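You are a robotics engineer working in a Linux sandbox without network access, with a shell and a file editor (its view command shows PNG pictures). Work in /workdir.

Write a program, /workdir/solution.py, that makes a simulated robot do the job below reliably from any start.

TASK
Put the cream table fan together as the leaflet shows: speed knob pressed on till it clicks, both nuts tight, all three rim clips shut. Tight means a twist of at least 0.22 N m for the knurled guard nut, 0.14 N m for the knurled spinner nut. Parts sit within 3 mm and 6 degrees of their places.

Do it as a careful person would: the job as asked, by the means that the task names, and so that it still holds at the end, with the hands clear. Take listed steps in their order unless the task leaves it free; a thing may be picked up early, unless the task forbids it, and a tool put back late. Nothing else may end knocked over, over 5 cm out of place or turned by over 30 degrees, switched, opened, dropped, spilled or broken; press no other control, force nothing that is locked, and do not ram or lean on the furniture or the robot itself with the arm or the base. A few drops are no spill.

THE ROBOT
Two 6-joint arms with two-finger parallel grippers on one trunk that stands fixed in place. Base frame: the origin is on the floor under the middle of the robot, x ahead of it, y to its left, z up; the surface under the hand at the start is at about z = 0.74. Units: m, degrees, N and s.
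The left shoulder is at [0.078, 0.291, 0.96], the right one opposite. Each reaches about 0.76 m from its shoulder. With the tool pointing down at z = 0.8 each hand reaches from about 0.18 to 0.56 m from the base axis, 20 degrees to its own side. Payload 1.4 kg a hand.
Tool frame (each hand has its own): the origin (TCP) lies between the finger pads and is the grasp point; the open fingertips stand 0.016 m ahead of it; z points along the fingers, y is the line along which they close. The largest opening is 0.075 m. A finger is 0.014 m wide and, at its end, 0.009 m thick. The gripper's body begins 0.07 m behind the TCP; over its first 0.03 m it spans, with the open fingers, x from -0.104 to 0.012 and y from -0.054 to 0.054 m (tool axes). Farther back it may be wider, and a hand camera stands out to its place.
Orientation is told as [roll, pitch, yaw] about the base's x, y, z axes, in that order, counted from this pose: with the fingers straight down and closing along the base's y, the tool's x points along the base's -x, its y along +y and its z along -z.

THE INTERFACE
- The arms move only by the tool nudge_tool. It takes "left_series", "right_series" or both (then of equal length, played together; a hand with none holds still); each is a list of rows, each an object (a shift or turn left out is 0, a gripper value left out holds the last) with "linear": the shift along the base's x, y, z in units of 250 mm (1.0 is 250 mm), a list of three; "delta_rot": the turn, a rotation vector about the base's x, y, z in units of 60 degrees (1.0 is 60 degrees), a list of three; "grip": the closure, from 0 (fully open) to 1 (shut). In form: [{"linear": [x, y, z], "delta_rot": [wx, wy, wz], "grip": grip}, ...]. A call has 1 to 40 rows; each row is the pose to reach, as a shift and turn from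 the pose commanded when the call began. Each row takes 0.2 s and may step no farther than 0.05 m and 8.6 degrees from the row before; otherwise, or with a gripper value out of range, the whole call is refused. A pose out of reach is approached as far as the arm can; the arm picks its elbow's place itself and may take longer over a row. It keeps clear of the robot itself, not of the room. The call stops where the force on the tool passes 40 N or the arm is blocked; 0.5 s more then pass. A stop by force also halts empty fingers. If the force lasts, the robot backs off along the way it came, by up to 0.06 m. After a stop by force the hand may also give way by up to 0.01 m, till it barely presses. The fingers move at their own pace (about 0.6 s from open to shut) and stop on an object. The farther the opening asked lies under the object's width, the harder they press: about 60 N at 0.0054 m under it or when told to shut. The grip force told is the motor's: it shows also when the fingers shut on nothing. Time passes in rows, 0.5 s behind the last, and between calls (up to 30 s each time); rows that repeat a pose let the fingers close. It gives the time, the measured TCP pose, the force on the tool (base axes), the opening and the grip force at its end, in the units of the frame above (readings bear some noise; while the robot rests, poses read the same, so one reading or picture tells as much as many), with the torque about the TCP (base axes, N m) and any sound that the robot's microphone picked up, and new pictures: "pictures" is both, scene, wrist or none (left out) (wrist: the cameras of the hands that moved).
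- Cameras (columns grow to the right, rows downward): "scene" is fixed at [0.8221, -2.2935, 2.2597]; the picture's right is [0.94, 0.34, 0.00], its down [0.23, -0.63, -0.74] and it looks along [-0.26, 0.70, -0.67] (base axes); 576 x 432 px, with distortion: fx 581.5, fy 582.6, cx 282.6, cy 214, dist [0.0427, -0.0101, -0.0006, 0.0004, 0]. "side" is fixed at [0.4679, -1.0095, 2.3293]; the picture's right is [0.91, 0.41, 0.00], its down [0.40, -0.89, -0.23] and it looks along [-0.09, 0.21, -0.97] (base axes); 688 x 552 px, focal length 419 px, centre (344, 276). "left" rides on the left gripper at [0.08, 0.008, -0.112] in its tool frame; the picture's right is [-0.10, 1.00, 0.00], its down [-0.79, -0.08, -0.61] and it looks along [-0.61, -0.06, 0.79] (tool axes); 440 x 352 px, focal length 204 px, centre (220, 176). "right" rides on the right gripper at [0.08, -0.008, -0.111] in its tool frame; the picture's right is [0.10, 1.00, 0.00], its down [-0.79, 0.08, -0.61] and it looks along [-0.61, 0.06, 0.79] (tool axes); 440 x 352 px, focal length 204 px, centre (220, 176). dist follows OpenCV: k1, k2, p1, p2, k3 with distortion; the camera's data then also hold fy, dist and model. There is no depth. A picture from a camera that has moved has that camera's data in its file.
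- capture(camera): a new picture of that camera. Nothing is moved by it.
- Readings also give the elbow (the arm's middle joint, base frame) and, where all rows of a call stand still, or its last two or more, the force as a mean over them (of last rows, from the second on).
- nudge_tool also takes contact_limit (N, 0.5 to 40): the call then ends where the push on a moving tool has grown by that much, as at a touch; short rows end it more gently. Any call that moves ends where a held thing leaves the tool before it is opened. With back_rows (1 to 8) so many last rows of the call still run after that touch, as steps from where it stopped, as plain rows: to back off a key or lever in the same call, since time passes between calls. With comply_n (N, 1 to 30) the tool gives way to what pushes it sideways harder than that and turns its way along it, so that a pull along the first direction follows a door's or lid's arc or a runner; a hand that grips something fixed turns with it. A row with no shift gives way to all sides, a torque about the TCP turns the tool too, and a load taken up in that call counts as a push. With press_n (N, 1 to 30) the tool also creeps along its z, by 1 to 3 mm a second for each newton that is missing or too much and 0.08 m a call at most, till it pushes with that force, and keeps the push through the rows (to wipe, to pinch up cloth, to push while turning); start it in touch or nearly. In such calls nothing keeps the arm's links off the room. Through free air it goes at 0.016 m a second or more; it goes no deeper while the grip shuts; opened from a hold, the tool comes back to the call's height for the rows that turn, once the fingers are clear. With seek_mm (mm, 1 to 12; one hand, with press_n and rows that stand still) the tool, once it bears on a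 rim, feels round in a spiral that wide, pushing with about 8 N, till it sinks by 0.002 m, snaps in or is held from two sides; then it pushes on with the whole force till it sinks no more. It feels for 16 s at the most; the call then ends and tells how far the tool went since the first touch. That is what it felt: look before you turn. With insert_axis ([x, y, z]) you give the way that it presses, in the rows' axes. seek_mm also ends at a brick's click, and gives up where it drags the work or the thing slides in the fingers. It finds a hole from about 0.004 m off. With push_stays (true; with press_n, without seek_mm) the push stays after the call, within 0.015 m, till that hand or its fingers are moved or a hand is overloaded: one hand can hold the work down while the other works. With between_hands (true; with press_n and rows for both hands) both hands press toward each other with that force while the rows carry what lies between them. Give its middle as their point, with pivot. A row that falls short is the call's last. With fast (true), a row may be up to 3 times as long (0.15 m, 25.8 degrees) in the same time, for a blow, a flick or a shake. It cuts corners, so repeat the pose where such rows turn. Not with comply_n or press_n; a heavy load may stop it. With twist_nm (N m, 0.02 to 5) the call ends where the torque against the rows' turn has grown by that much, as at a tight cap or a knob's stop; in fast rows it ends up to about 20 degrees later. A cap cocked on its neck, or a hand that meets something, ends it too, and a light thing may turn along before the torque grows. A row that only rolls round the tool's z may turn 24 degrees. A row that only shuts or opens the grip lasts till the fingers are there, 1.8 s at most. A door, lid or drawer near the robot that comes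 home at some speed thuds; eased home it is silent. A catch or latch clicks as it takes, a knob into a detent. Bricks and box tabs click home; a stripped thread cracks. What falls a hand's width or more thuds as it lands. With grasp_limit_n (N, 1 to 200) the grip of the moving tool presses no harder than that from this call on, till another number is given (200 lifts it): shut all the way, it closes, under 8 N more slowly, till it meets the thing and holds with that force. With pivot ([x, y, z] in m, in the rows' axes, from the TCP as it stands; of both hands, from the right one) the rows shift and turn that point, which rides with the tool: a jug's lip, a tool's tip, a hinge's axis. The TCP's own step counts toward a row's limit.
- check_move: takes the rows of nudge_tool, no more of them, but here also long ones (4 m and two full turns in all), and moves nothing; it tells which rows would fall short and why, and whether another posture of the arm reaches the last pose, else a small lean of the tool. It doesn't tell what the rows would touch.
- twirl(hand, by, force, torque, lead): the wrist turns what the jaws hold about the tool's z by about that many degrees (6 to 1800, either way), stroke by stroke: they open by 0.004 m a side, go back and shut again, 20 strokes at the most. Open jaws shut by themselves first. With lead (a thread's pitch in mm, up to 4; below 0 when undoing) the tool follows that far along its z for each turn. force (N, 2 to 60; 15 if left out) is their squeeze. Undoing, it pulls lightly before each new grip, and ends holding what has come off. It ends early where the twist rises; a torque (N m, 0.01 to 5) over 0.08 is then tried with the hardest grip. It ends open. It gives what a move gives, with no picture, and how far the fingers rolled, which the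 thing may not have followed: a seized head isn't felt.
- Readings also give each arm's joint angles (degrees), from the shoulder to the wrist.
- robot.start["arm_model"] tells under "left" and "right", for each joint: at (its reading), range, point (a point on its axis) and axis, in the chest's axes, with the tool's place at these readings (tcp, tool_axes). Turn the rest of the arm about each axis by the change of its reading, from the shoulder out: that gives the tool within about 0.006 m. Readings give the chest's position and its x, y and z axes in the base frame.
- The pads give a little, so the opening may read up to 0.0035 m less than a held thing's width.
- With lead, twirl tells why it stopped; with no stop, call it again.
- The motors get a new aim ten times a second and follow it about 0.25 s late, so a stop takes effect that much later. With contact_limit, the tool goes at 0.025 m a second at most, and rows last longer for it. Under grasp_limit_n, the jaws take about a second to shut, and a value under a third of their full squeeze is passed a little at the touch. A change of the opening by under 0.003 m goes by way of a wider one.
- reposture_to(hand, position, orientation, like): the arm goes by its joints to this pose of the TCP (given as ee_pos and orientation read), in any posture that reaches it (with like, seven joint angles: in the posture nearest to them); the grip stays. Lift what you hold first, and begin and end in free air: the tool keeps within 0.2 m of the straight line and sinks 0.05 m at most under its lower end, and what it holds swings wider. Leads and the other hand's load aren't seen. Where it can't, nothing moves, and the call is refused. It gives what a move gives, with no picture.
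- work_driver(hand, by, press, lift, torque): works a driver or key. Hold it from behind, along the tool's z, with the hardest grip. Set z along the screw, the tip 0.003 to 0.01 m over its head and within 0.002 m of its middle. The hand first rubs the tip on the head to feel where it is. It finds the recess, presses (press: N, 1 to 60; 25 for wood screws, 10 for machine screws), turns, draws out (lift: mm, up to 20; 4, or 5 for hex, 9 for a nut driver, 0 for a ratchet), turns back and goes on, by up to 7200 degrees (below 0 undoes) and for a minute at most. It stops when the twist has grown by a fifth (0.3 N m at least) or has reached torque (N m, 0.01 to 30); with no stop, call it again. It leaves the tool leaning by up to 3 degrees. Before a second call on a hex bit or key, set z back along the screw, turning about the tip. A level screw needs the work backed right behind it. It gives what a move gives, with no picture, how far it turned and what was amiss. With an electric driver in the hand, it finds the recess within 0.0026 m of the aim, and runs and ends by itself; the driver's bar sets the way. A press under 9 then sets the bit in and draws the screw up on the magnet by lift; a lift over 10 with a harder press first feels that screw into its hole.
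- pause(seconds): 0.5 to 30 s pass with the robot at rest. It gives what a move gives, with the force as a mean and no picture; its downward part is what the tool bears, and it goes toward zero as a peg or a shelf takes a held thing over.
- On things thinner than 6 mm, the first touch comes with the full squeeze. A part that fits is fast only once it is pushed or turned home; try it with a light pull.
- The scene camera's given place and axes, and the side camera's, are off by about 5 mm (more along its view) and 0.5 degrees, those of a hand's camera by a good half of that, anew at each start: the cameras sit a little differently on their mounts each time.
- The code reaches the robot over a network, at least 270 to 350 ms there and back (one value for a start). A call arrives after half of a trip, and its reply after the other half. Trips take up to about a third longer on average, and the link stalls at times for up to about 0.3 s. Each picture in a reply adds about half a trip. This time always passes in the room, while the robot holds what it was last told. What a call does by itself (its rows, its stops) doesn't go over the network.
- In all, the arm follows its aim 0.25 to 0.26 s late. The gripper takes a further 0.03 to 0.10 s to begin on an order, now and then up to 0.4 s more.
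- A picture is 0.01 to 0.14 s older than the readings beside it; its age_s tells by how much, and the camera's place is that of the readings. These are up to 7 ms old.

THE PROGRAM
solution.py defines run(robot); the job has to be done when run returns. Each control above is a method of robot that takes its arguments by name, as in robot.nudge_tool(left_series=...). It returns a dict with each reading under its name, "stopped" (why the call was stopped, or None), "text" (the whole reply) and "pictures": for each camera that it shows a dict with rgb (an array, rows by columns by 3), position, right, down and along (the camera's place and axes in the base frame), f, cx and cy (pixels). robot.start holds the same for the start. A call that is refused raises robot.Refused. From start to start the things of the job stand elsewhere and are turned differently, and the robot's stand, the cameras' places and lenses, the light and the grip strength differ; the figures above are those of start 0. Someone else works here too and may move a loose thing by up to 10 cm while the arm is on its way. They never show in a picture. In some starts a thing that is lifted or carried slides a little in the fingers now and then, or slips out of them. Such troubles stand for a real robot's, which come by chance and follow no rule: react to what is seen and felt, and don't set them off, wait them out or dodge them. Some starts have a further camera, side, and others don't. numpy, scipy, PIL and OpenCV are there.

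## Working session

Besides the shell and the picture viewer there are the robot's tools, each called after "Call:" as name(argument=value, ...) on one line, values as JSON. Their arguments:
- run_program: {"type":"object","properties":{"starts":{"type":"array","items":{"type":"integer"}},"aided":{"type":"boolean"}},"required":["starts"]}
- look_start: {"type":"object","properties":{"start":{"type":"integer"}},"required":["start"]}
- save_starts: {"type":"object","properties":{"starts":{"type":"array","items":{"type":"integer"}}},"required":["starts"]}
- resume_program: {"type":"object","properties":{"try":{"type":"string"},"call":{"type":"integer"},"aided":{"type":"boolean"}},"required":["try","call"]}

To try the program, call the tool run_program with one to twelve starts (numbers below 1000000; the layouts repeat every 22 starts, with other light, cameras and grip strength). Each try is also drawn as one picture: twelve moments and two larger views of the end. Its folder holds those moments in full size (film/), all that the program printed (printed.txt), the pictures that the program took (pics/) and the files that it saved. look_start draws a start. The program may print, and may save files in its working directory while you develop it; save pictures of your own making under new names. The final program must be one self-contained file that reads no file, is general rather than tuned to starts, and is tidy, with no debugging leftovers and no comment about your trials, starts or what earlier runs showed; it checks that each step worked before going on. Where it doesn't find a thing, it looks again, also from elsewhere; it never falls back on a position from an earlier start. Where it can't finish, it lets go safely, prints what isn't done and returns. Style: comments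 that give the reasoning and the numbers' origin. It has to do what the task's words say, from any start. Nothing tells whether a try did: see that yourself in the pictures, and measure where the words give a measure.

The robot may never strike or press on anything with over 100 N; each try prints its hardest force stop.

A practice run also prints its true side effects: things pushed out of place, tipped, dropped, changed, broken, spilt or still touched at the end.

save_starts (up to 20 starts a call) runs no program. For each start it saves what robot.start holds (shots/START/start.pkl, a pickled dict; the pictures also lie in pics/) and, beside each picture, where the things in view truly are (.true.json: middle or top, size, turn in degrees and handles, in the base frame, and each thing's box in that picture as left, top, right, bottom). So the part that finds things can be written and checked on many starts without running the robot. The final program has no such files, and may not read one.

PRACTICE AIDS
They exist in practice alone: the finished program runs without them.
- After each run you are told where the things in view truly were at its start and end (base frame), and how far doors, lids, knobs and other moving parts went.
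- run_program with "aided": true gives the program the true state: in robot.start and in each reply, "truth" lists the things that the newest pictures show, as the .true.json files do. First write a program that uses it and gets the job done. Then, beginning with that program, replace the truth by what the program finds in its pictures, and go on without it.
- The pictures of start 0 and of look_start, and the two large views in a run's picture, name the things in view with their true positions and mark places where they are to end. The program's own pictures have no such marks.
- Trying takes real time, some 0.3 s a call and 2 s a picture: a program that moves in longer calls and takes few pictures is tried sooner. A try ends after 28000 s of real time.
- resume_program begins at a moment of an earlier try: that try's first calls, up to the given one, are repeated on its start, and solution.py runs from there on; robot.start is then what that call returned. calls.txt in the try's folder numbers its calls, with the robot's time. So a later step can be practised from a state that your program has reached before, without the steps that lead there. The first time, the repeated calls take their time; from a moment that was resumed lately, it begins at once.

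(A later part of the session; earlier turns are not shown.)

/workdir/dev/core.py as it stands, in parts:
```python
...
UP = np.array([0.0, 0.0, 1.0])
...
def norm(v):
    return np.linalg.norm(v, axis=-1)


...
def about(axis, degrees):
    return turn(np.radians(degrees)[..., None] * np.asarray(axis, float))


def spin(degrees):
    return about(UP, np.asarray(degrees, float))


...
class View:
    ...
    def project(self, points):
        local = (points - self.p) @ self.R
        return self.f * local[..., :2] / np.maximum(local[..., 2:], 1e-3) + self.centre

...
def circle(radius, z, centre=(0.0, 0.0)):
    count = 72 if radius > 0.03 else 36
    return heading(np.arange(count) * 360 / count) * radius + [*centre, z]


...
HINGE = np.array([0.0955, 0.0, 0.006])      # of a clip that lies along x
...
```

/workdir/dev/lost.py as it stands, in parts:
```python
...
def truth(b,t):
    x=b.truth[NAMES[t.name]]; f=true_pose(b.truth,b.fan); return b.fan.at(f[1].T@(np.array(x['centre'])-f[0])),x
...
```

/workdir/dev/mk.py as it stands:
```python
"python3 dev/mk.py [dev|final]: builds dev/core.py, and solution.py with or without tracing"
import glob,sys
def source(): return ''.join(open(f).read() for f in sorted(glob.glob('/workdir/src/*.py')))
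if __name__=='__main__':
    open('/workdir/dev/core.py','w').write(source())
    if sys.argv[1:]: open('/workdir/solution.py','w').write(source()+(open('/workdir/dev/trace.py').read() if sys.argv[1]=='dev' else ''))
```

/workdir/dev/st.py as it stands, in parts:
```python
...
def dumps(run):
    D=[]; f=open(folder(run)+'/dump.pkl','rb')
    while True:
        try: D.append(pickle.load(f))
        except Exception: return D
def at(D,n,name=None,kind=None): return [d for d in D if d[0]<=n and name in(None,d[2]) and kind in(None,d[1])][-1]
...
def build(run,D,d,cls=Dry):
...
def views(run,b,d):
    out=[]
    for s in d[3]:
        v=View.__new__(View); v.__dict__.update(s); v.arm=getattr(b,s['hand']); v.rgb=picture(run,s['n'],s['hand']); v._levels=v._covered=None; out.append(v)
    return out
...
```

Call:
run_program(starts=[343,348,330,333], aided=true)

```text
start 343: the program ran to its end; ended at 2516 s after 1075 calls; force stops 0; side effects: none; picture: runs/049_start343/film.png
truly, at the start (base frame, m): cream table fan middle [0.513, -0.152, 0.841], turned -34.0 degrees; rear guard middle [0.648, -0.304, 0.757], turned -47.0 degrees; blue propeller middle [0.698, -0.062, 0.753], turned 138.0 degrees; front guard middle [0.41, 0.076, 0.768], turned -44.0 degrees; speed knob middle [0.496, 0.239, 0.749], turned -139.0 degrees; knurled guard nut middle [0.607, 0.013, 0.747], turned -55.0 degrees; knurled spinner nut middle [0.579, 0.125, 0.749], turned -149.0 degrees; left rim clip middle [0.31, 0.101, 0.748], turned to 110.0 degrees (shut 0.0, open 110.0); red test lead middle [0.252, 0.136, 0.742]; red plug middle [0.359, 0.214, 0.746], turned -45.0 degrees; red plug middle [0.331, 0.243, 0.746], turned -45.0 degrees; yellow plug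 middle [0.302, 0.271, 0.746], turned -45.0 degrees; yellow test lead middle [0.195, 0.193, 0.742]; yellow plug middle [0.274, 0.299, 0.746], turned -45.0 degrees; red plug middle [0.246, 0.328, 0.746], turned -45.0 degrees; red test lead middle [0.139, 0.249, 0.742]
truly, at the end (base frame, m): cream table fan middle [0.512, -0.151, 0.841], turned -34.0 degrees; rear guard middle [0.529, -0.126, 0.907], turned -33.0 degrees; blue propeller middle [0.531, -0.122, 0.922], turned 108.0 degrees; front guard middle [0.529, -0.125, 0.949], turned -155.0 degrees; speed knob middle [0.474, -0.207, 0.773], turned 115.0 degrees; knurled guard nut middle [0.529, -0.127, 0.899], turned 11.0 degrees; knurled spinner nut middle [0.529, -0.127, 0.945], turned 164.0 degrees; red plug middle [0.246, 0.328, 0.746], turned -45.0 degrees; red plug middle [0.217, 0.356, 0.746], turned -45.0 degrees; yellow plug middle [0.274, 0.299, 0.746], turned -45.0 degrees; black plug middle [0.189, 0.384, 0.746], turned -45.0 degrees; yellow plug middle [0.302, 0.271, 0.746], turned -45.0 degrees; right rim clip middle [0.435, -0.117, 0.919], turned to 0.0 degrees (shut 0.0, open 110.0); black plug middle [0.161, 0.413, 0.746], turned -45.0 degrees; red plug middle [0.331, 0.243, 0.746], turned -45.0 degrees; red plug middle [0.359, 0.214, 0.746], turned -45.0 degrees
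truly, parts that move: left rim clip turns from 0 (shut) to 110 (open) degrees: 110 at the start, 0.2 to 110 on the way, 0.2 at the end; back rim clip turns from 0 (shut) to 110 (open) degrees: 110 at the start, -0 to 110 on the way, -0 at the end; right rim clip turns from 0 (shut) to 110 (open) degrees: 110 at the start, -0 to 110 on the way, 0 at the end
fit_rear_guard: the rear guard is not where it was
fit_front_guard: the front guard has slipped out of the fingers
The fan is put together.
calls 1075 clock 2515.5 real 1936 cpu 161

start 348: the program ran to its end; ended at 2589 s after 1062 calls; force stops 0; side effects: none; picture: runs/049_start348/film.png
truly, at the start (base frame, m): cream table fan middle [0.514, -0.169, 0.841], turned -41.0 degrees; rear guard middle [0.653, -0.283, 0.757], turned -45.0 degrees; blue propeller middle [0.762, -0.122, 0.753], turned 5.0 degrees; front guard middle [0.379, -0.024, 0.768], turned -39.0 degrees; speed knob middle [0.612, 0.017, 0.749], turned 176.0 degrees; knurled guard nut middle [0.534, 0.145, 0.747], turned 175.0 degrees; knurled spinner nut middle [0.532, 0.036, 0.749], turned 40.0 degrees; red plug middle [0.217, 0.356, 0.746], turned -45.0 degrees; black plug middle [0.189, 0.384, 0.746], turned -45.0 degrees; red plug middle [0.246, 0.328, 0.746], turned -45.0 degrees; yellow plug middle [0.274, 0.299, 0.746], turned -45.0 degrees; right rim clip middle [0.416, -0.12, 0.748], turned to 110.0 degrees (shut 0.0, open 110.0); left rim clip middle [0.276, -0.007, 0.748], turned to 110.0 degrees (shut 0.0, open 110.0); yellow plug middle [0.302, 0.271, 0.746], turned -45.0 degrees; red plug middle [0.331, 0.243, 0.746], turned -45.0 degrees; red plug middle [0.359, 0.214, 0.746], turned -45.0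 degrees
truly, at the end (base frame, m): cream table fan middle [0.514, -0.168, 0.841], turned -42.0 degrees; rear guard middle [0.533, -0.145, 0.907], turned -40.0 degrees; blue propeller middle [0.528, -0.146, 0.922], turned -130.0 degrees; front guard middle [0.533, -0.145, 0.949], turned -41.0 degrees; speed knob middle [0.468, -0.219, 0.773], turned -116.0 degrees; knurled guard nut middle [0.533, -0.145, 0.899], turned -73.0 degrees; knurled spinner nut middle [0.533, -0.145, 0.945], turned 164.0 degrees; red plug middle [0.246, 0.328, 0.746], turned -45.0 degrees; red plug middle [0.217, 0.356, 0.746], turned -45.0 degrees; yellow plug middle [0.274, 0.299, 0.746], turned -45.0 degrees; black plug middle [0.189, 0.384, 0.746], turned -45.0 degrees; yellow plug middle [0.302, 0.271, 0.746], turned -45.0 degrees; black plug middle [0.161, 0.413, 0.746], turned -45.0 degrees; red plug middle [0.331, 0.243, 0.746], turned -45.0 degrees; left rim clip middle [0.441, -0.127, 0.919], turned to 0.0 degrees (shut 0.0, open 110.0); red plug middle [0.359, 0.214, 0.746], turned -45.0 degrees
truly, parts that move: right rim clip turns from 0 (shut) to 110 (open) degrees: 110 at the start, -0 to 110 on the way, 0 at the end; left rim clip turns from 0 (shut) to 110 (open) degrees: 110 at the start, -0 to 110 on the way, 0 at the end; back rim clip turns from 0 (shut) to 110 (open) degrees: 110 at the start, -0 to 110 on the way, -0 at the end
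fit_knob: the speed knob is not where it was
fit_front_guard: the front guard has slipped out of the fingers
The fan is put together.
calls 1062 clock 2588.4 real 2025 cpu 174

start 330: the program ran to its end; ended at 2226 s after 949 calls; force stops 0; side effects: none; picture: runs/049_start330/film.png
truly, at the start (base frame, m): cream table fan middle [0.427, -0.075, 0.841], turned -42.0 degrees; rear guard middle [0.579, -0.272, 0.757], turned 65.0 degrees; blue propeller middle [0.656, -0.028, 0.753], turned -130.0 degrees; front guard middle [0.278, 0.076, 0.768], turned -47.0 degrees; speed knob middle [0.425, 0.197, 0.749], turned 43.0 degrees; knurled guard nut middle [0.489, 0.157, 0.747], turned 158.0 degrees; knurled spinner nut middle [0.571, 0.14, 0.749], turned -159.0 degrees; red plug middle [0.175, 0.398, 0.746], turned -45.0 degrees; yellow plug middle [0.203, 0.37, 0.746], turned -45.0 degrees; red plug middle [0.147, 0.427, 0.746], turned -45.0 degrees; yellow plug middle [0.232, 0.342, 0.746], turned -45.0 degrees; red plug middle [0.26, 0.314, 0.746], turned -45.0 degrees; red plug middle [0.288, 0.285, 0.746], turned -45.0 degrees; yellow test lead middle [0.124, 0.263, 0.742]; red test lead middle [0.181, 0.207, 0.742]; back rim clip middle [0.353, 0.147, 0.748], turned to 110.0 degrees (shut 0.0, open 110.0)
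truly, at the end (base frame, m): cream table fan middle [0.427, -0.075, 0.841], turned -43.0 degrees; rear guard middle [0.447, -0.053, 0.907], turned 139.0 degrees; blue propeller middle [0.449, -0.048, 0.922], turned 120.0 degrees; front guard middle [0.447, -0.054, 0.949], turned -43.0 degrees; speed knob middle [0.381, -0.125, 0.773], turned 11.0 degrees; knurled guard nut middle [0.448, -0.053, 0.899], turned 98.0 degrees; knurled spinner nut middle [0.448, -0.053, 0.945], turned -164.0 degrees; red plug middle [0.26, 0.314, 0.746], turned -45.0 degrees; red plug middle [0.288, 0.285, 0.746], turned -45.0 degrees; right rim clip middle [0.475, -0.144, 0.919], turned to 0.0 degrees (shut 0.0, open 110.0); yellow test lead middle [0.124, 0.263, 0.742]; red test lead middle [0.181, 0.207, 0.742]; left rim clip middle [0.355, -0.032, 0.919], turned to 0.0 degrees (shut 0.0, open 110.0); back rim clip middle [0.511, 0.015, 0.919], turned to -0.0 degrees (shut 0.0, open 110.0)
truly, parts that move: back rim clip turns from 0 (shut) to 110 (open) degrees: 110 at the start, -0 to 110 on the way, -0 at the end; left rim clip turns from 0 (shut) to 110 (open) degrees: 110 at the start, -0 to 110 on the way, 0 at the end; right rim clip turns from 0 (shut) to 110 (open) degrees: 110 at the start, -0 to 110 on the way, 0 at the end
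fit_rear_guard: the rear guard is not where it was
The fan is put together.
calls 949 clock 2225.6 real 1736 cpu 124

start 333: the program ran to its end; ended at 2374 s after 1011 calls; force stops 0; side effects: none; picture: runs/049_start333/film.png
truly, at the start (base frame, m): cream table fan middle [0.535, -0.164, 0.841], turned -45.0 degrees; rear guard middle [0.655, -0.289, 0.757], turned -47.0 degrees; blue propeller middle [0.722, -0.064, 0.753], turned -39.0 degrees; front guard middle [0.429, -0.015, 0.768], turned -48.0 degrees; speed knob middle [0.527, 0.216, 0.749], turned 91.0 degrees; knurled guard nut middle [0.627, 0.046, 0.747], turned 55.0 degrees; knurled spinner nut middle [0.448, 0.167, 0.749], turned -102.0 degrees; black plug middle [0.189, 0.384, 0.746], turned -45.0 degrees; black plug middle [0.161, 0.413, 0.746], turned -45.0 degrees; red plug middle [0.217, 0.356, 0.746], turned -45.0 degrees; red plug middle [0.246, 0.328, 0.746], turned -45.0 degrees; red plug middle [0.104, 0.469, 0.746], turned -45.0 degrees; yellow plug middle [0.274, 0.299, 0.746], turned -45.0 degrees; yellow plug middle [0.076, 0.497, 0.746], turned -45.0 degrees; yellow plug middle [0.302, 0.271, 0.746], turned -45.0 degrees; yellow plug middle [0.048, 0.526, 0.746], turned -45.0 degrees
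truly, at the end (base frame, m): cream table fan middle [0.536, -0.164, 0.841], turned -45.0 degrees; rear guard middle [0.557, -0.143, 0.907], turned -45.0 degrees; blue propeller middle [0.552, -0.141, 0.922], turned -153.0 degrees; front guard middle [0.558, -0.143, 0.949], turned -46.0 degrees; speed knob middle [0.488, -0.212, 0.773], turned 76.0 degrees; knurled guard nut middle [0.557, -0.143, 0.899], turned 124.0 degrees; knurled spinner nut middle [0.557, -0.143, 0.945], turned -42.0 degrees; red plug middle [0.331, 0.243, 0.746], turned -45.0 degrees; red plug middle [0.359, 0.215, 0.746], turned -45.0 degrees; left rim clip middle [0.468, -0.117, 0.919], turned to 0.0 degrees (shut 0.0, open 110.0); red plug middle [0.104, 0.469, 0.746], turned -45.0 degrees; yellow test lead middle [0.195, 0.193, 0.742]; yellow plug middle [0.076, 0.497, 0.746], turned -45.0 degrees; red test lead middle [0.252, 0.136, 0.742]; yellow plug middle [0.048, 0.526, 0.746], turned -45.0 degrees; red plug middle [0.019, 0.554, 0.746], turned -45.0 degrees
truly, parts that move: left rim clip turns from 0 (shut) to 110 (open) degrees: 110 at the start, -0 to 110 on the way, 0 at the end; back rim clip turns from 0 (shut) to 110 (open) degrees: 110 at the start, -0 to 110 on the way, 0.6 at the end; right rim clip turns from 0 (shut) to 110 (open) degrees: 110 at the start, -0 to 110 on the way, 0 at the end
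The fan is put together.
calls 1011 clock 2373.8 real 1931 cpu 136
```

```bash
cd /workdir; for s in 343 348; do echo == $s; grep -E "CLIP|PUSHER|SHUT\?" runs/049_start$s/trace.txt | sed -E 's/ +/ /g; s/rim clip//; s/guard \[.*\] t/g t/' | awk '{ $1="";$2=""; print}' | grep -vE "told (120|90|70) " | cut -c1-170; done
```

```text
== 343
  PUSHER 90.0 left tool z in clip frame [-0.826 -0.538 -0.169] y [ 0.546 -0.838 0. ] slack 0.034
  CLIP 90.0 told 60 true 18.6 knuckle [ 16.2 -1. -12.4] angle 53 r20.3 F [-1.0, -0.1, -0.5] left d2 fan [0.512, -0.151, 0.841] t0 y-34.0 g t0 y-156.0
  CLIP 90.0 after 18.6 left d2 fan [0.512, -0.151, 0.841] t0 y-34.0 g t0 y-156.0
  PUSHER 210.0 left tool z in clip frame [-0.865 -0.042 -0.5 ] y [ 0.052 -0.999 -0.005] slack 0.093
  CLIP 210.0 told 60 true 42.8 knuckle [17.7 -0. -8.1] angle 65 r19.5 F [0.4, -1.0, 0.8] right d1 fan [0.512, -0.151, 0.841] t0 y-34.0 g t0 y-156.0
  CLIP 210.0 told 55 true 36.3 knuckle [ 16.6 0.2 -10.8] angle 57 r19.8 F [0.2, 0.2, -1.0] right d1 fan [0.512, -0.151, 0.841] t0 y-34.0 g t0 y-156.0
  CLIP 210.0 told 50 true 32.2 knuckle [ 16. 0.2 -12.1] angle 53 r20.1 F [0.7, -0.1, -0.2] right d1 fan [0.512, -0.151, 0.841] t0 y-34.0 g t0 y-156.0
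  CLIP 210.0 told 45 true 24.7 knuckle [ 14.5 0.2 -13.4] angle 47 r19.7 F [-0.5, 0.1, 0.0] right d2 fan [0.512, -0.151, 0.841] t0 y-34.0 g t0 y-156.0
  CLIP 210.0 after 21.1 right d1 fan [0.512, -0.151, 0.841] t0 y-34.0 g t0 y-156.0
  PUSHER 330.0 right tool z in clip frame [-0.678 0.648 -0.346] y [-0.666 -0.343 0.662] slack 0.067
  CLIP 330.0 told 60 true 33.4 knuckle [17.4 0.3 -9. ] angle 63 r19.6 F [0.9, -0.1, 0.5] back d3 fan [0.512, -0.151, 0.841] t0 y-34.0 g t0 y-155.0
  CLIP 330.0 told 55 true 25.1 knuckle [ 17. -0.3 -11.4] angle 56 r20.4 F [1.4, 0.0, 0.5] back d3 fan [0.512, -0.151, 0.841] t0 y-34.0 g t0 y-155.0
  CLIP 330.0 after 20.8 back d3 fan [0.512, -0.151, 0.841] t0 y-34.0 g t0 y-155.0
  SHUT? [np.True_, np.True_, np.False_]
  PUSHER 90.0 left tool z in clip frame [-0.832 -0.528 -0.172] y [ 0.535 -0.845 0.003] slack 0.036
  CLIP 90.0 told 60 true 17.7 knuckle [ 14.9 -0.4 -11.1] angle 53 r18.6 F [-5.3, 1.6, -0.1] left d4 fan [0.512, -0.151, 0.841] t0 y-34.0 g t0 y-155.0
  CLIP 90.0 told 50 true 17.7 knuckle [ 14.9 -0.4 -13.5] angle 48 r20.1 F [-3.8, 1.1, -0.1] left d4 fan [0.512, -0.151, 0.841] t0 y-34.0 g t0 y-155.0
  CLIP 90.0 told 45 true 17.7 knuckle [ 15.2 -1.1 -13.4] angle 49 r20.3 F [0.9, -0.9, 0.7] left d4 fan [0.512, -0.151, 0.841] t0 y-34.0 g t0 y-155.0
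  CLIP 90.0 told 40 true 15.8 knuckle [ 12.8 -0.5 -17.7] angle 36 r21.9 F [0.3, 0.4, 0.0] left d4 fan [0.512, -0.151, 0.841] t0 y-34.0 g t0 y-155.0
  CLIP 90.0 told 35 true 0.4 knuckle [ 11.3 0.9 -22.4] angle 27 r25.1 F [1.0, 0.3, -0.1] left d4 fan [0.512, -0.151, 0.841] t0 y-34.0 g t0 y-155.0
  CLIP 90.0 told 30 true 0.4 knuckle [ 9.8 1.2 -24.2] angle 22 r26.1 F [2.6, -0.4, -0.1] left d4 fan [0.512, -0.151, 0.841] t0 y-34.0 g t0 y-155.0
  CLIP 90.0 told 25 true 0.4 knuckle [ 9.5 1.2 -24.3] angle 21 r26.1 F [-0.2, 0.6, -0.3] left d4 fan [0.512, -0.151, 0.841] t0 y-34.0 g t0 y-155.0
  CLIP 90.0 told 20 true 0.4 knuckle [ 7.6 0.1 -24.4] angle 17 r25.6 F [2.4, 0.2, 0.4] left d4 fan [0.512, -0.151, 0.841] t0 y-34.0 g t0 y-155.0
  CLIP 90.0 told 15 true None knuckle [ 5.2 0.6 -25.9] angle 11 r26.4 F [1.2, 0.5, -0.3] left d4 fan [0.512, -0.151, 0.841] t0 y-34.0 g t0 y-155.0
  CLIP 90.0 told 10 true None knuckle [ 3.8 -0.3 -25.7] angle 8 r26.0 F [3.7, -1.0, -1.1] left d4 fan [0.512, -0.151, 0.841] t0 y-34.0 g t0 y-155.0
  CLIP 90.0 told 5 true None knuckle [ 2.4 -0.2 -25.7] angle 5 r25.8 F [2.6, -0.9, 1.0] left d4 fan [0.512, -0.151, 0.841] t0 y-34.0 g t0 y-155.0
  CLIP 90.0 told 0 true None knuckle [ 1.4 0.5 -26.7] angle 3 r26.8 F [1.3, -0.1, -0.1] left d4 fan [0.512, -0.151, 0.841] t0 y-34.0 g t0 y-155.0
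  CLIP 90.0 told -5 true None knuckle [ -0.1 0.4 -26.5] angle -0 r26.5 F [1.4, -0.6, 0.5] left d4 fan [0.512, -0.151, 0.841] t0 y-34.0 g t0 y-155.0
  CLIP 90.0 told -10 true None knuckle [ -0.8 0.5 -26.3] angle -2 r26.3 F [1.4, 2.0, -0.2] left d4 fan [0.512, -0.151, 0.841] t0 y-34.0 g t0 y-155.0
  CLIP 90.0 after 0.4 left d5 fan [0.512, -0.151, 0.841] t0 y-34.0 g t0 y-156.0
  PUSHER 210.0 left tool z in clip frame [-0.868 -0.019 -0.497] y [ 0.023 -1. -0.001] slack 0.091
  CLIP 210.0 told 60 true 20.9 knuckle [14.7 -0.6 -9.4] angle 57 r17.4 F [-0.3, 0.8, 0.4] right d2 fan [0.512, -0.151, 0.841] t0 y-34.0 g t0 y-156.0
  CLIP 210.0 told 50 true 18.9 knuckle [ 14.3 -0.2 -12.6] angle 49 r19.1 F [0.3, -1.4, 0.4] right d2 fan [0.512, -0.151, 0.841] t0 y-34.0 g t0 y-156.0
  CLIP 210.0 told 45 true 0.2 knuckle [ 13.7 0.7 -13.6] angle 45 r19.3 F [-1.2, 2.2, 0.0] right d1 fan [0.512, -0.151, 0.841] t0 y-34.0 g t0 y-156.0
  CLIP 210.0 told 40 true 0.2 knuckle [ 12.9 -0.1 -14.2] angle 42 r19.2 F [-0.7, -0.1, 0.6] right d1 fan [0.512, -0.151, 0.841] t0 y-34.0 g t0 y-156.0
  CLIP 210.0 told 35 true 0.2 knuckle [ 11.1 -1.2 -16.4] angle 34 r19.8 F [0.3, 0.6, 0.0] right d1 fan [0.512, -0.151, 0.841] t0 y-34.0 g t0 y-156.0
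  CLIP 210.0 told 30 true -0.0 knuckle [ 10.5 -1.1 -16.6] angle 32 r19.6 F [-1.0, -0.2, 0.5] right d1 fan [0.512, -0.151, 0.841] t0 y-34.0 g t0 y-156.0
  CLIP 210.0 told 25 true -0.0 knuckle [ 10.3 -1.1 -17.1] angle 31 r20.0 F [-0.7, 0.5, 1.0] right d1 fan [0.512, -0.151, 0.841] t0 y-34.0 g t0 y-156.0
  CLIP 210.0 after None right d1 fan [0.512, -0.151, 0.841] t0 y-34.0 g t0 y-156.0
  PUSHER 330.0 right tool z in clip frame [-0.676 0.653 -0.342] y [-0.667 -0.343 0.662] slack 0.066
  CLIP 330.0 told 60 true 20.7 knuckle [ 15.7 -0.8 -10.9] angle 55 r19.2 F [0.6, -0.1, 0.4] back d8 fan [0.512, -0.151, 0.841] t0 y-34.0 g t0 y-156.0
  CLIP 330.0 told 50 true 20.7 knuckle [ 14.8 -1.4 -16.9] angle 41 r22.5 F [0.0, -1.2, -0.4] back d8 fan [0.512, -0.151, 0.841] t0 y-34.0 g t0 y-156.0
  CLIP 330.0 told 45 true 20.7 knuckle [ 13.5 -0.6 -19.1] angle 35 r23.4 F [1.1, -1.0, -0.3] back d8 fan [0.512, -0.151, 0.841] t0 y-34.0 g t0 y-156.0
  CLIP 330.0 told 40 true 16.7 knuckle [ 11.8 -1.3 -20.7] angle 30 r23.8 F [1.5, 0.3, 0.2] back d9 fan [0.512, -0.151, 0.841] t0 y-34.0 g t0 y-156.0
  CLIP 330.0 told 35 true 0.3 knuckle [ 10.3 -0.6 -20.3] angle 27 r22.8 F [1.1, -0.8, 0.4] back d9 fan [0.512, -0.151, 0.841] t0 y-34.0 g t0 y-156.0
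  CLIP 330.0 told 30 true 0.3 knuckle [ 9.1 -0.9 -21.5] angle 23 r23.3 F [0.7, -0.3, -0.1] back d9 fan [0.512, -0.151, 0.841] t0 y-34.0 g t0 y-156.0
  CLIP 330.0 told 25 true 0.3 knuckle [ 8. -1.4 -21.9] angle 20 r23.3 F [0.5, -0.5, 0.2] back d9 fan [0.512, -0.151, 0.841] t0 y-34.0 g t0 y-156.0
  CLIP 330.0 told 20 true -0.0 knuckle [ 6.9 -1.5 -22.5] angle 17 r23.6 F [2.0, -1.2, 0.3] back d9 fan [0.512, -0.151, 0.841] t0 y-34.0 g t0 y-156.0
  CLIP 330.0 told 15 true -0.0 knuckle [ 6.3 -1.9 -22.2] angle 16 r23.0 F [-2.1, 1.2, -0.4] back d9 fan [0.512, -0.151, 0.841] t0 y-34.0 g t0 y-155.0
  CLIP 330.0 after -0.0 back d9 fan [0.512, -0.151, 0.841] t0 y-34.0 g t0 y-155.0
  SHUT? [np.True_, np.True_, np.True_]
== 348
  PUSHER 90.0 right tool z in clip frame [-0.868 0.013 -0.497] y [-0.013 -1. -0.002] slack 0.238
  CLIP 90.0 told 60 true 42.6 knuckle [ 16.4 0.8 -10.7] angle 57 r19.6 F [-0.7, -0.1, 0.0] left d2 fan [0.513, -0.168, 0.841] t0 y-42.0 g t0 y-42.0
  CLIP 90.0 told 55 true 40.2 knuckle [ 15.9 0.2 -11.2] angle 55 r19.5 F [-1.0, -0.2, 0.5] left d2 fan [0.513, -0.168, 0.841] t0 y-42.0 g t0 y-42.0
  CLIP 90.0 told 50 true 37.1 knuckle [ 15.5 0.4 -12.1] angle 52 r19.7 F [-0.9, 0.4, 0.9] left d2 fan [0.513, -0.168, 0.841] t0 y-42.0 g t0 y-42.0
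  CLIP 90.0 told 45 true 28.2 knuckle [ 13.2 0.7 -13.9] angle 44 r19.2 F [0.3, 0.8, 1.3] left d2 fan [0.513, -0.168, 0.841] t0 y-42.0 g t0 y-42.0
  CLIP 90.0 told 40 true 23.8 knuckle [ 12.3 0.6 -14.5] angle 40 r19.0 F [-0.3, 0.1, 0.7] left d2 fan [0.513, -0.168, 0.841] t0 y-42.0 g t0 y-42.0
  CLIP 90.0 after 23.4 left d2 fan [0.513, -0.168, 0.841] t0 y-42.0 g t0 y-42.0
  PUSHER 210.0 right tool z in clip frame [-0.655 0.566 -0.501] y [-0.731 -0.307 0.609] slack 0.046
  CLIP 210.0 told 60 true 26.5 knuckle [16.7 0.6 -6.8] angle 68 r18.0 F [1.5, -0.4, 0.5] right d2 fan [0.513, -0.168, 0.841] t0 y-42.0 g t0 y-42.0
  CLIP 210.0 after 26.5 right d2 fan [0.513, -0.168, 0.841] t0 y-42.0 g t0 y-42.0
  PUSHER 330.0 left tool z in clip frame [-0.662 -0.73 -0.171] y [ 0.741 -0.672 0.002] slack 0.044
  CLIP 330.0 told 60 true 35.9 knuckle [14.8 -0.6 -1.6] angle 84 r14.9 F [1.1, 0.4, 0.0] back d3 fan [0.513, -0.168, 0.841] t0 y-42.0 g t0 y-42.0
  CLIP 330.0 told 55 true 24.5 knuckle [14.9 0. -7. ] angle 65 r16.4 F [-1.8, 0.5, 1.0] back d3 fan [0.513, -0.168, 0.841] t0 y-42.0 g t0 y-42.0
  CLIP 330.0 after 22.8 back d3 fan [0.513, -0.168, 0.841] t0 y-42.0 g t0 y-42.0
  SHUT? [np.True_, np.False_, np.True_]
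  PUSHER 90.0 right tool z in clip frame [-0.865 0.011 -0.501] y [-0.011 -1. -0.003] slack 0.238
  CLIP 90.0 told 60 true 23.4 knuckle [ 16.1 -0.8 -10.4] angle 57 r19.2 F [-0.3, 0.3, 0.7] left d3 fan [0.513, -0.168, 0.841] t0 y-42.0 g t0 y-42.0
  CLIP 90.0 told 50 true 23.4 knuckle [ 15.2 -1.4 -12.8] angle 50 r19.9 F [-0.4, 1.0, 0.4] left d3 fan [0.513, -0.168, 0.841] t0 y-42.0 g t0 y-42.0
  CLIP 90.0 told 45 true 23.4 knuckle [ 14. -0.4 -13.7] angle 46 r19.6 F [0.1, -0.3, 0.3] left d3 fan [0.513, -0.168, 0.841] t0 y-42.0 g t0 y-42.0
  CLIP 90.0 told 40 true 19.4 knuckle [ 12. -0.5 -15.1] angle 38 r19.2 F [-0.3, 0.3, 0.0] left d3 fan [0.513, -0.168, 0.841] t0 y-42.0 g t0 y-42.0
  CLIP 90.0 told 35 true 0.2 knuckle [ 10.5 0.1 -15.3] angle 34 r18.6 F [0.8, 0.6, 0.2] left d3 fan [0.513, -0.168, 0.841] t0 y-42.0 g t0 y-42.0
  CLIP 90.0 told 30 true 0.2 knuckle [ 9.9 -0.2 -16.5] angle 31 r19.2 F [0.0, 0.0, -0.5] left d3 fan [0.513, -0.168, 0.841] t0 y-42.0 g t0 y-42.0
  CLIP 90.0 told 25 true 0.2 knuckle [ 7.7 0.4 -17.7] angle 23 r19.3 F [-0.1, 0.4, 0.4] left d3 fan [0.513, -0.168, 0.841] t0 y-42.0 g t0 y-42.0
  CLIP 90.0 told 20 true -0.0 knuckle [ 7.2 0.4 -18.2] angle 21 r19.5 F [-0.5, 0.4, 0.5] left d3 fan [0.513, -0.168, 0.841] t0 y-42.0 g t0 y-41.0
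  CLIP 90.0 told 15 true None knuckle [ 7.1 0.4 -20.2] angle 19 r21.4 F [-0.1, 0.1, 0.3] left d2 fan [0.513, -0.168, 0.841] t0 y-42.0 g t0 y-41.0
  CLIP 90.0 told 10 true None knuckle [ 5.9 1.5 -21.1] angle 16 r21.9 F [-0.1, 0.3, 0.1] left d2 fan [0.513, -0.168, 0.841] t0 y-42.0 g t0 y-41.0
  CLIP 90.0 told 5 true None knuckle [ 4.8 1.6 -21.7] angle 13 r22.2 F [-2.6, -0.7, 0.1] left d2 fan [0.513, -0.168, 0.841] t0 y-42.0 g t0 y-41.0
  CLIP 90.0 told 0 true None knuckle [ 4.7 1.5 -21.7] angle 12 r22.2 F [-4.3, -0.6, 0.5] left d2 fan [0.513, -0.168, 0.841] t0 y-42.0 g t0 y-41.0
  CLIP 90.0 told -5 true None knuckle [ 4.4 1.6 -21.8] angle 11 r22.2 F [-5.6, -0.7, 2.4] left d2 fan [0.514, -0.168, 0.841] t0 y-42.0 g t0 y-41.0
  CLIP 90.0 told -10 true None knuckle [ 4.3 1.7 -21.8] angle 11 r22.3 F [-7.1, -0.3, 2.0] left d2 fan [0.514, -0.168, 0.841] t0 y-42.0 g t0 y-41.0
  CLIP 90.0 after 0.1 left d2 fan [0.514, -0.168, 0.841] t0 y-42.0 g t0 y-41.0
  PUSHER 210.0 right tool z in clip frame [-0.661 0.557 -0.503] y [-0.727 -0.311 0.612] slack 0.047
  CLIP 210.0 told 60 true 26.5 knuckle [15.7 0.6 -6. ] angle 69 r16.8 F [0.5, 0.2, 0.4] right d2 fan [0.514, -0.168, 0.841] t0 y-42.0 g t0 y-41.0
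  CLIP 210.0 told 50 true 15.8 knuckle [ 14.8 -0.5 -12.1] angle 51 r19.1 F [0.1, 0.3, -0.3] right d2 fan [0.514, -0.168, 0.841] t0 y-42.0 g t0 y-41.0
  CLIP 210.0 told 45 true 0.2 knuckle [ 14.6 -0.7 -14.3] angle 46 r20.5 F [0.5, -0.8, 0.2] right d2 fan [0.514, -0.168, 0.841] t0 y-42.0 g t0 y-41.0
  CLIP 210.0 told 40 true 0.2 knuckle [ 13.9 0.4 -14.1] angle 45 r19.8 F [1.1, -0.6, 0.7] right d2 fan [0.514, -0.168, 0.841] t0 y-42.0 g t0 y-41.0
  CLIP 210.0 told 35 true -0.0 knuckle [ 11.2 0.2 -15.7] angle 36 r19.2 F [1.4, 0.2, -0.3] right d3 fan [0.514, -0.168, 0.841] t0 y-42.0 g t0 y-41.0
  CLIP 210.0 told 30 true -0.0 knuckle [ 10.7 0.4 -16. ] angle 34 r19.3 F [1.6, -0.3, 0.1] right d3 fan [0.514, -0.168, 0.841] t0 y-42.0 g t0 y-41.0
  CLIP 210.0 told 25 true -0.0 knuckle [ 9.9 0.9 -16.5] angle 31 r19.2 F [-2.5, -0.5, -0.6] right d4 fan [0.514, -0.168, 0.841] t0 y-42.0 g t0 y-41.0
  CLIP 210.0 after -0.0 right d4 fan [0.514, -0.168, 0.841] t0 y-42.0 g t0 y-41.0
  PUSHER 330.0 left tool z in clip frame [-0.643 -0.747 -0.171] y [ 0.758 -0.652 -0.003] slack 0.042
  CLIP 330.0 told 60 true 0.3 knuckle [14.1 -0.9 -8.5] angle 59 r16.5 F [0.3, -0.3, 0.2] back d4 fan [0.514, -0.168, 0.841] t0 y-42.0 g t0 y-41.0
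  CLIP 330.0 told 50 true 0.3 knuckle [ 14.1 -0.3 -12.7] angle 48 r19.0 F [0.7, 0.9, 0.0] back d4 fan [0.514, -0.168, 0.841] t0 y-42.0 g t0 y-41.0
  CLIP 330.0 told 45 true 0.3 knuckle [ 14.1 -0.2 -14.6] angle 44 r20.3 F [0.6, -0.1, -0.5] back d4 fan [0.514, -0.168, 0.841] t0 y-42.0 g t0 y-41.0
  CLIP 330.0 told 40 true -0.0 knuckle [ 12.2 -0.1 -17.4] angle 35 r21.3 F [1.4, 0.1, 0.2] back d4 fan [0.514, -0.168, 0.841] t0 y-42.0 g t0 y-41.0
  CLIP 330.0 told 35 true -0.0 knuckle [ 12. -0.2 -17.6] angle 34 r21.3 F [0.0, -0.1, 0.1] back d4 fan [0.514, -0.168, 0.841] t0 y-42.0 g t0 y-41.0
  CLIP 330.0 after -0.0 back d4 fan [0.514, -0.168, 0.841] t0 y-42.0 g t0 y-41.0
  SHUT? [np.True_, np.True_, np.True_]
```

```bash
cd /workdir; for s in 330 333; do echo == $s; grep -E "CLIP|PUSHER|SHUT\?" runs/049_start$s/trace.txt | sed -E 's/ +/ /g; s/rim clip//; s/guard \[.*\] t/g t/; s/ F \[[^]]*\]//; s/fan \[0.([0-9]*), (-?)0.([0-9]*), 0.841\]/\1 \2\3/' | awk '{ $1="";$2=""; print}' | grep -vE "told (120|90|70|55|45|-5|5|15) " | cut -c1-130; done; grep -h VIEW runs/049_start3{43,48}/trace.txt | grep half | sed -E 's/ +/ /g'
```

```text
== 330
  PUSHER 90.0 left tool z in clip frame [-0.849 0.163 -0.502] y [-0.481 -0.632 0.608] slack 0.234
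  CLIP 90.0 told 60 true 37.1 knuckle [16.6 1.5 -9.3] angle 61 r19.0 left d4 427 -075 t0 y-43.0 g t0 y-42.0
  CLIP 90.0 told 50 true 25.0 knuckle [ 14.3 1.5 -11.8] angle 51 r18.6 left d4 427 -075 t0 y-43.0 g t0 y-42.0
  CLIP 90.0 after 25.0 left d4 427 -075 t0 y-43.0 g t0 y-42.0
  PUSHER 210.0 right tool z in clip frame [-0.791 0.347 -0.504] y [-0.61 -0.501 0.614] slack 0.096
  CLIP 210.0 told 60 true 40.2 knuckle [16.5 0.6 -8.1] angle 64 r18.4 right d2 427 -075 t0 y-43.0 g t0 y-42.0
  CLIP 210.0 told 50 true 26.9 knuckle [ 15. 0.1 -12. ] angle 51 r19.2 right d2 427 -075 t0 y-43.0 g t0 y-42.0
  CLIP 210.0 after 26.9 right d2 427 -075 t0 y-43.0 g t0 y-42.0
  PUSHER 330.0 left tool z in clip frame [-0.735 -0.588 -0.338] y [ 0.627 -0.399 -0.669] slack 0.055
  CLIP 330.0 told 60 true 38.8 knuckle [15.4 0.3 -6.1] angle 69 r16.6 back d1 427 -075 t0 y-43.0 g t0 y-43.0
  CLIP 330.0 told 50 true 27.6 knuckle [14.8 -0.1 -9.8] angle 56 r17.8 back d1 427 -075 t0 y-43.0 g t0 y-43.0
  CLIP 330.0 after 19.0 back d2 427 -075 t0 y-43.0 g t0 y-43.0
  SHUT? [np.False_, np.True_, np.True_]
  PUSHER 90.0 left tool z in clip frame [-0.851 0.161 -0.499] y [-0.477 -0.636 0.607] slack 0.234
  CLIP 90.0 told 60 true 25.0 knuckle [14.8 0.5 -8.3] angle 61 r16.9 left d3 427 -075 t0 y-43.0 g t0 y-43.0
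  CLIP 90.0 told 50 true 22.7 knuckle [ 13.4 2.5 -11.9] angle 48 r17.9 left d3 427 -075 t0 y-43.0 g t0 y-43.0
  CLIP 90.0 told 40 true 0.3 knuckle [ 11.5 1.1 -13.8] angle 40 r18.0 left d3 427 -075 t0 y-43.0 g t0 y-43.0
  CLIP 90.0 told 35 true -0.0 knuckle [ 9.9 0.5 -15. ] angle 33 r18.0 left d3 427 -075 t0 y-43.0 g t0 y-43.0
  CLIP 90.0 told 30 true -0.0 knuckle [ 9.1 0.3 -16.6] angle 29 r18.9 left d3 427 -075 t0 y-43.0 g t0 y-43.0
  CLIP 90.0 told 25 true -0.0 knuckle [ 8.6 0.2 -16.6] angle 27 r18.7 left d3 427 -075 t0 y-43.0 g t0 y-43.0
  CLIP 90.0 told 20 true -0.0 knuckle [ 8.3 -0.1 -16.8] angle 26 r18.7 left d3 427 -075 t0 y-43.0 g t0 y-43.0
  CLIP 90.0 after -0.0 left d3 427 -075 t0 y-43.0 g t0 y-43.0
  PUSHER 210.0 right tool z in clip frame [-0.783 0.361 -0.506] y [-0.621 -0.491 0.611] slack 0.094
  CLIP 210.0 told 60 true 26.9 knuckle [ 17.6 -0. -10.3] angle 60 r20.4 right d2 427 -075 t0 y-43.0 g t0 y-43.0
  CLIP 210.0 told 50 true 26.9 knuckle [ 17.4 -0.1 -13.2] angle 53 r21.8 right d2 427 -075 t0 y-43.0 g t0 y-43.0
  CLIP 210.0 told 40 true 18.0 knuckle [ 14. -0.4 -17. ] angle 39 r22.0 right d2 427 -075 t0 y-43.0 g t0 y-43.0
  CLIP 210.0 told 35 true 0.2 knuckle [ 12.2 -0.4 -19.1] angle 32 r22.7 right d2 427 -075 t0 y-43.0 g t0 y-43.0
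  CLIP 210.0 told 30 true 0.2 knuckle [ 11.1 -0.6 -19.7] angle 29 r22.6 right d2 427 -075 t0 y-43.0 g t0 y-43.0
  CLIP 210.0 told 25 true 0.2 knuckle [ 10. -0.4 -20.6] angle 26 r22.9 right d2 427 -075 t0 y-43.0 g t0 y-43.0
  CLIP 210.0 told 20 true -0.0 knuckle [ 8.1 0.4 -22.1] angle 20 r23.6 right d2 427 -075 t0 y-43.0 g t0 y-43.0
  CLIP 210.0 after -0.0 right d3 427 -075 t0 y-43.0 g t0 y-43.0
  PUSHER 330.0 left tool z in clip frame [-0.716 -0.612 -0.335] y [ 0.639 -0.382 -0.667] slack 0.052
  CLIP 330.0 told 60 true 18.5 knuckle [ 15.1 0.9 -12.1] angle 51 r19.3 back d6 427 -075 t0 y-43.0 g t0 y-43.0
  CLIP 330.0 told 50 true 18.5 knuckle [ 14.9 1. -14. ] angle 47 r20.4 back d6 427 -075 t0 y-43.0 g t0 y-43.0
  CLIP 330.0 told 40 true 17.8 knuckle [ 11.7 0.4 -15.9] angle 36 r19.7 back d6 427 -075 t0 y-43.0 g t0 y-43.0
  CLIP 330.0 told 35 true 0.3 knuckle [ 10.7 -0.8 -15.8] angle 34 r19.1 back d6 427 -075 t0 y-43.0 g t0 y-43.0
  CLIP 330.0 told 30 true 0.3 knuckle [ 8.9 0.4 -19.4] angle 25 r21.4 back d6 427 -075 t0 y-43.0 g t0 y-43.0
  CLIP 330.0 told 25 true 0.3 knuckle [ 7.4 0.7 -19.8] angle 20 r21.2 back d6 427 -075 t0 y-43.0 g t0 y-43.0
  CLIP 330.0 told 20 true -0.0 knuckle [ 6.2 0.1 -19.6] angle 18 r20.6 back d7 427 -075 t0 y-43.0 g t0 y-43.0
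  CLIP 330.0 after -0.0 back d8 427 -075 t0 y-43.0 g t0 y-43.0
  SHUT? [np.True_, np.True_, np.True_]
== 333
  PUSHER 90.0 right tool z in clip frame [-0.865 -0.031 -0.501] y [ 0.038 -0.999 -0.004] slack 0.213
  CLIP 90.0 told 60 true 40.4 knuckle [17. -0.4 -8.7] angle 63 r19.0 left d4 536 -164 t0 y-45.0 g t0 y-45.0
  CLIP 90.0 told 50 true 29.3 knuckle [ 14.6 -0. -11.4] angle 52 r18.5 left d4 536 -164 t0 y-45.0 g t0 y-45.0
  CLIP 90.0 after 26.1 left d4 536 -164 t0 y-45.0 g t0 y-45.0
  PUSHER 210.0 right tool z in clip frame [-0.741 0.576 -0.346] y [-0.627 -0.408 0.664] slack 0.047
  CLIP 210.0 told 60 true 31.5 knuckle [ 15.8 0.7 -10.4] angle 57 r18.9 right d6 536 -164 t0 y-45.0 g t0 y-45.0
  CLIP 210.0 told 50 true 21.2 knuckle [ 14.5 -0.8 -17. ] angle 41 r22.3 right d6 536 -164 t0 y-45.0 g t0 y-45.0
  CLIP 210.0 after 21.2 right d6 536 -164 t0 y-45.0 g t0 y-45.0
  PUSHER 330.0 left tool z in clip frame [-0.451 -0.876 -0.171] y [ 0.89 -0.457 -0.003] slack 0.047
  CLIP 330.0 told 60 true 31.0 knuckle [16.4 -1.7 0.3] angle 91 r16.4 back d6 536 -164 t0 y-45.0 g t0 y-45.0
  CLIP 330.0 after 18.1 back d6 536 -164 t0 y-45.0 g t0 y-45.0
  SHUT? [np.False_, np.True_, np.False_]
  PUSHER 90.0 right tool z in clip frame [-0.868 -0.028 -0.495] y [ 0.034 -0.999 -0.003] slack 0.213
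  CLIP 90.0 told 60 true 26.1 knuckle [15.5 0. -9.8] angle 58 r18.3 left d4 536 -164 t0 y-45.0 g t0 y-45.0
  CLIP 90.0 told 50 true 26.1 knuckle [ 15. -0.6 -12.1] angle 51 r19.3 left d4 536 -164 t0 y-45.0 g t0 y-45.0
  CLIP 90.0 told 40 true 23.5 knuckle [ 13.2 -0.4 -14.4] angle 43 r19.5 left d4 536 -164 t0 y-45.0 g t0 y-45.0
  CLIP 90.0 told 35 true 18.2 knuckle [ 11.8 -0.4 -14.9] angle 39 r19.0 left d4 536 -164 t0 y-45.0 g t0 y-45.0
  CLIP 90.0 told 30 true 0.2 knuckle [ 10. 0.8 -16.8] angle 31 r19.5 left d4 536 -164 t0 y-45.0 g t0 y-45.0
  CLIP 90.0 told 25 true 0.2 knuckle [ 9. 0.6 -18. ] angle 27 r20.2 left d4 536 -164 t0 y-45.0 g t0 y-45.0
  CLIP 90.0 told 20 true -0.0 knuckle [ 7.5 0.9 -18.7] angle 22 r20.1 left d4 536 -164 t0 y-45.0 g t0 y-45.0
  CLIP 90.0 told 10 true -0.0 knuckle [ 7.2 1. -19.8] angle 20 r21.1 left d5 536 -164 t0 y-45.0 g t0 y-46.0
  CLIP 90.0 after -0.0 left d5 536 -164 t0 y-45.0 g t0 y-46.0
  PUSHER 210.0 right tool z in clip frame [-0.744 0.573 -0.344] y [-0.626 -0.416 0.66 ] slack 0.047
  CLIP 210.0 told 60 true 21.1 knuckle [16. 1. -8.3] angle 63 r18.0 right d8 536 -164 t0 y-45.0 g t0 y-46.0
  CLIP 210.0 told 50 true 21.1 knuckle [ 15.3 -0. -12.9] angle 50 r20.0 right d8 536 -164 t0 y-45.0 g t0 y-46.0
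  CLIP 210.0 told 40 true 0.3 knuckle [ 13.8 0. -17.9] angle 38 r22.6 right d9 536 -164 t0 y-45.0 g t0 y-46.0
  CLIP 210.0 told 35 true 0.3 knuckle [ 11.7 -0.1 -20. ] angle 30 r23.2 right d9 536 -164 t0 y-45.0 g t0 y-46.0
  CLIP 210.0 told 30 true 0.3 knuckle [ 9.9 0.1 -21.8] angle 24 r24.0 right d9 536 -164 t0 y-45.0 g t0 y-46.0
  CLIP 210.0 told 25 true 0.3 knuckle [ 8.7 0.3 -22.7] angle 21 r24.3 right d9 536 -164 t0 y-45.0 g t0 y-46.0
  CLIP 210.0 told 20 true -0.0 knuckle [ 7.1 0.1 -23.5] angle 17 r24.6 right d9 536 -164 t0 y-45.0 g t0 y-46.0
  CLIP 210.0 after -0.0 right d9 536 -164 t0 y-45.0 g t0 y-46.0
  PUSHER 330.0 left tool z in clip frame [-0.412 -0.896 -0.169] y [ 0.908 -0.418 0.003] slack 0.044
  CLIP 330.0 told 60 true 17.7 knuckle [17.5 -0.2 -7.6] angle 66 r19.1 back d3 536 -164 t0 y-45.0 g t0 y-46.0
  CLIP 330.0 told 50 true 17.7 knuckle [ 17.2 0.6 -12.4] angle 54 r21.2 back d3 536 -164 t0 y-45.0 g t0 y-46.0
  CLIP 330.0 told 40 true 16.1 knuckle [ 15.3 1.1 -16.1] angle 44 r22.2 back d3 536 -164 t0 y-45.0 g t0 y-46.0
  CLIP 330.0 told 35 true 0.3 knuckle [ 13.3 1.2 -18.2] angle 36 r22.6 back d3 536 -164 t0 y-45.0 g t0 y-46.0
  CLIP 330.0 told 30 true 0.3 knuckle [ 11.9 1.2 -20.4] angle 30 r23.7 back d3 536 -164 t0 y-45.0 g t0 y-46.0
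  CLIP 330.0 told 25 true -0.0 knuckle [ 10.5 0.9 -20.8] angle 27 r23.2 back d3 536 -164 t0 y-45.0 g t0 y-46.0
  CLIP 330.0 told 20 true -0.0 knuckle [ 10.4 0.9 -22. ] angle 25 r24.4 back d3 536 -164 t0 y-45.0 g t0 y-46.0
  CLIP 330.0 after 0.6 back d5 536 -164 t0 y-45.0 g t0 y-46.0
  SHUT? [np.False_, np.False_, np.True_]
 839 2086 VIEW half 90.0 left down 839 sight [-0.337 -0.808 -0.483] d0.199 17.7
 843 2092 VIEW half 90.0 left side 843 sight [-0.109 -0.99 -0.091] d0.124 17.7
 849 2107 VIEW half 90.0 right down 849 sight [ 0.772 -0.269 -0.576] d0.197 17.7
 854 2116 VIEW half 90.0 right side 854 sight [-0.121 -0.992 -0.023] d0.206 17.7
 860 2131 VIEW half 210.0 left down 860 sight [-0.282 0.759 -0.586] d0.154 21.0
 864 2138 VIEW half 210.0 left side 864 sight [ 0.021 0.971 -0.24 ] d0.159 21.0
 869 2150 VIEW half 210.0 right down 869 sight [-0.428 -0.299 -0.853] d0.194 21.0
 873 2158 VIEW half 210.0 right side 873 sight [-0.01 -0.974 -0.225] d0.159 21.0
 879 2173 VIEW half 330.0 left down 879 sight [ 0.736 0.589 -0.334] d0.249 None
 884 2180 VIEW half 330.0 left side 884 sight [ 0.441 0.873 -0.211] d0.250 None
 890 2194 VIEW half 330.0 right down 890 sight [ 0.303 0.682 -0.665] d0.155 20.8
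 894 2201 VIEW half 330.0 right side 894 sight [ 0.036 0.998 -0.043] d0.201 20.8
 836 2153 VIEW half 90.0 left down 836 sight [-0.39 0.691 -0.608] d0.160 23.4
 840 2160 VIEW half 90.0 left side 840 sight [-0.024 0.998 -0.059] d0.196 23.4
 845 2173 VIEW half 90.0 right down 845 sight [ 0.009 -0.488 -0.873] d0.158 23.4
 849 2181 VIEW half 90.0 right side 849 sight [-0.047 -0.996 -0.076] d0.200 23.4
 855 2196 VIEW half 210.0 left down 855 sight [ 0.899 0.246 -0.362] d0.249 None
 860 2204 VIEW half 210.0 left side 860 sight [ 0.378 0.923 -0.074] d0.248 26.5
 866 2219 VIEW half 210.0 right down 866 sight [ 0.245 0.68 -0.691] d0.158 26.5
 870 2226 VIEW half 210.0 right side 870 sight [ 0.088 0.992 -0.086] d0.159 26.5
 875 2238 VIEW half 330.0 left down 875 sight [-0.055 -0.874 -0.484] d0.250 22.8
 878 2243 VIEW half 330.0 left side 878 sight [ 0.007 -0.998 -0.067] d0.126 22.8
 884 2258 VIEW half 330.0 right down 884 sight [ 0.803 -0.04 -0.595] d0.197 22.8
 889 2268 VIEW half 330.0 right side 889 sight [-0.062 -0.994 -0.089] d0.204 22.8
```

```bash
cd /workdir; export OMP_NUM_THREADS=1 OPENBLAS_NUM_THREADS=1; python3 dev/mk.py; cat > dev/cv.py <<'E'
"clip views of the clip gym"
import sys; sys.path.insert(0,'/workdir/dev')
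from st import *
def clip_truth(b,clip):
    a,sh=b.frame; h=b.front.at(spin(clip)@HINGE)
    return min(((norm(spin(a)@np.array(x['pivot'])+sh-h),x['now']) for n,x in b.truth.items() if 'clip' in n))[1]
def load(runs):
    out=[]
    for run in runs:
        D=dumps(run)
        for d in D:
            if d[1]=='view':
                b=build(run,D,d); out.append((run,d[2],b,views(run,b,d)))
    return out
def crop(b,v,clip,r=0.028,size=220,marks=True):
    h=b.front.at(spin(clip)@(HINGE-0.008*UP)); c=v.project(h[None])[0]; s=size/2/(r*v.f/norm(h-v.p))
    M=np.array([[s,0,size/2-s*c[0]],[0,s,size/2-s*c[1]]]); im=cv2.warpAffine(v.rgb,M,(size,size),flags=cv2.INTER_CUBIC)
    if marks:
        for a,col in ((0,(0,255,0)),(20,(255,0,0))):
            for y in (-0.008,0.008):
                P=b.front.at((HINGE+np.array([[0,y,0],[0,y,-0.018]])@about([0,-1,0],a).T)@spin(clip).T); uv=v.project(P)@M[:,:2].T+M[:,2]
                for p in uv: cv2.circle(im,tuple(int(x) for x in p),2,col,-1)
    return im
RUNS=['049_start%d'%k for k in (343,348,330,333)]
E
python3 - <<'E'
import sys; sys.path.insert(0,'dev')
from cv import *
for name,run in (('a',RUNS[1]),('b',RUNS[0])):
    A=load([run]); rows=[]
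    for tag in ('half','shut'):
        for kind in ('side','down'):
            row=[]
            for r,(t,clip,k),b,vs in A:
                if t==tag and k==kind:
                    im=crop(b,vs[0],clip); cv2.putText(im,'%s %d %s %.0f'%(tag,clip,vs[0].arm.name[0],clip_truth(b,clip)),(3,14),0,0.5,(255,255,0),1); row.append(im)
            row+=[np.zeros_like(row[0])]*(6-len(row)); rows.append(np.hstack(row))
    cv2.imwrite(f'/tmp/clip_{name}.png',np.vstack([rows[0],rows[2],rows[1],rows[3]])[...,::-1])
E
```

```text
(no output)
```

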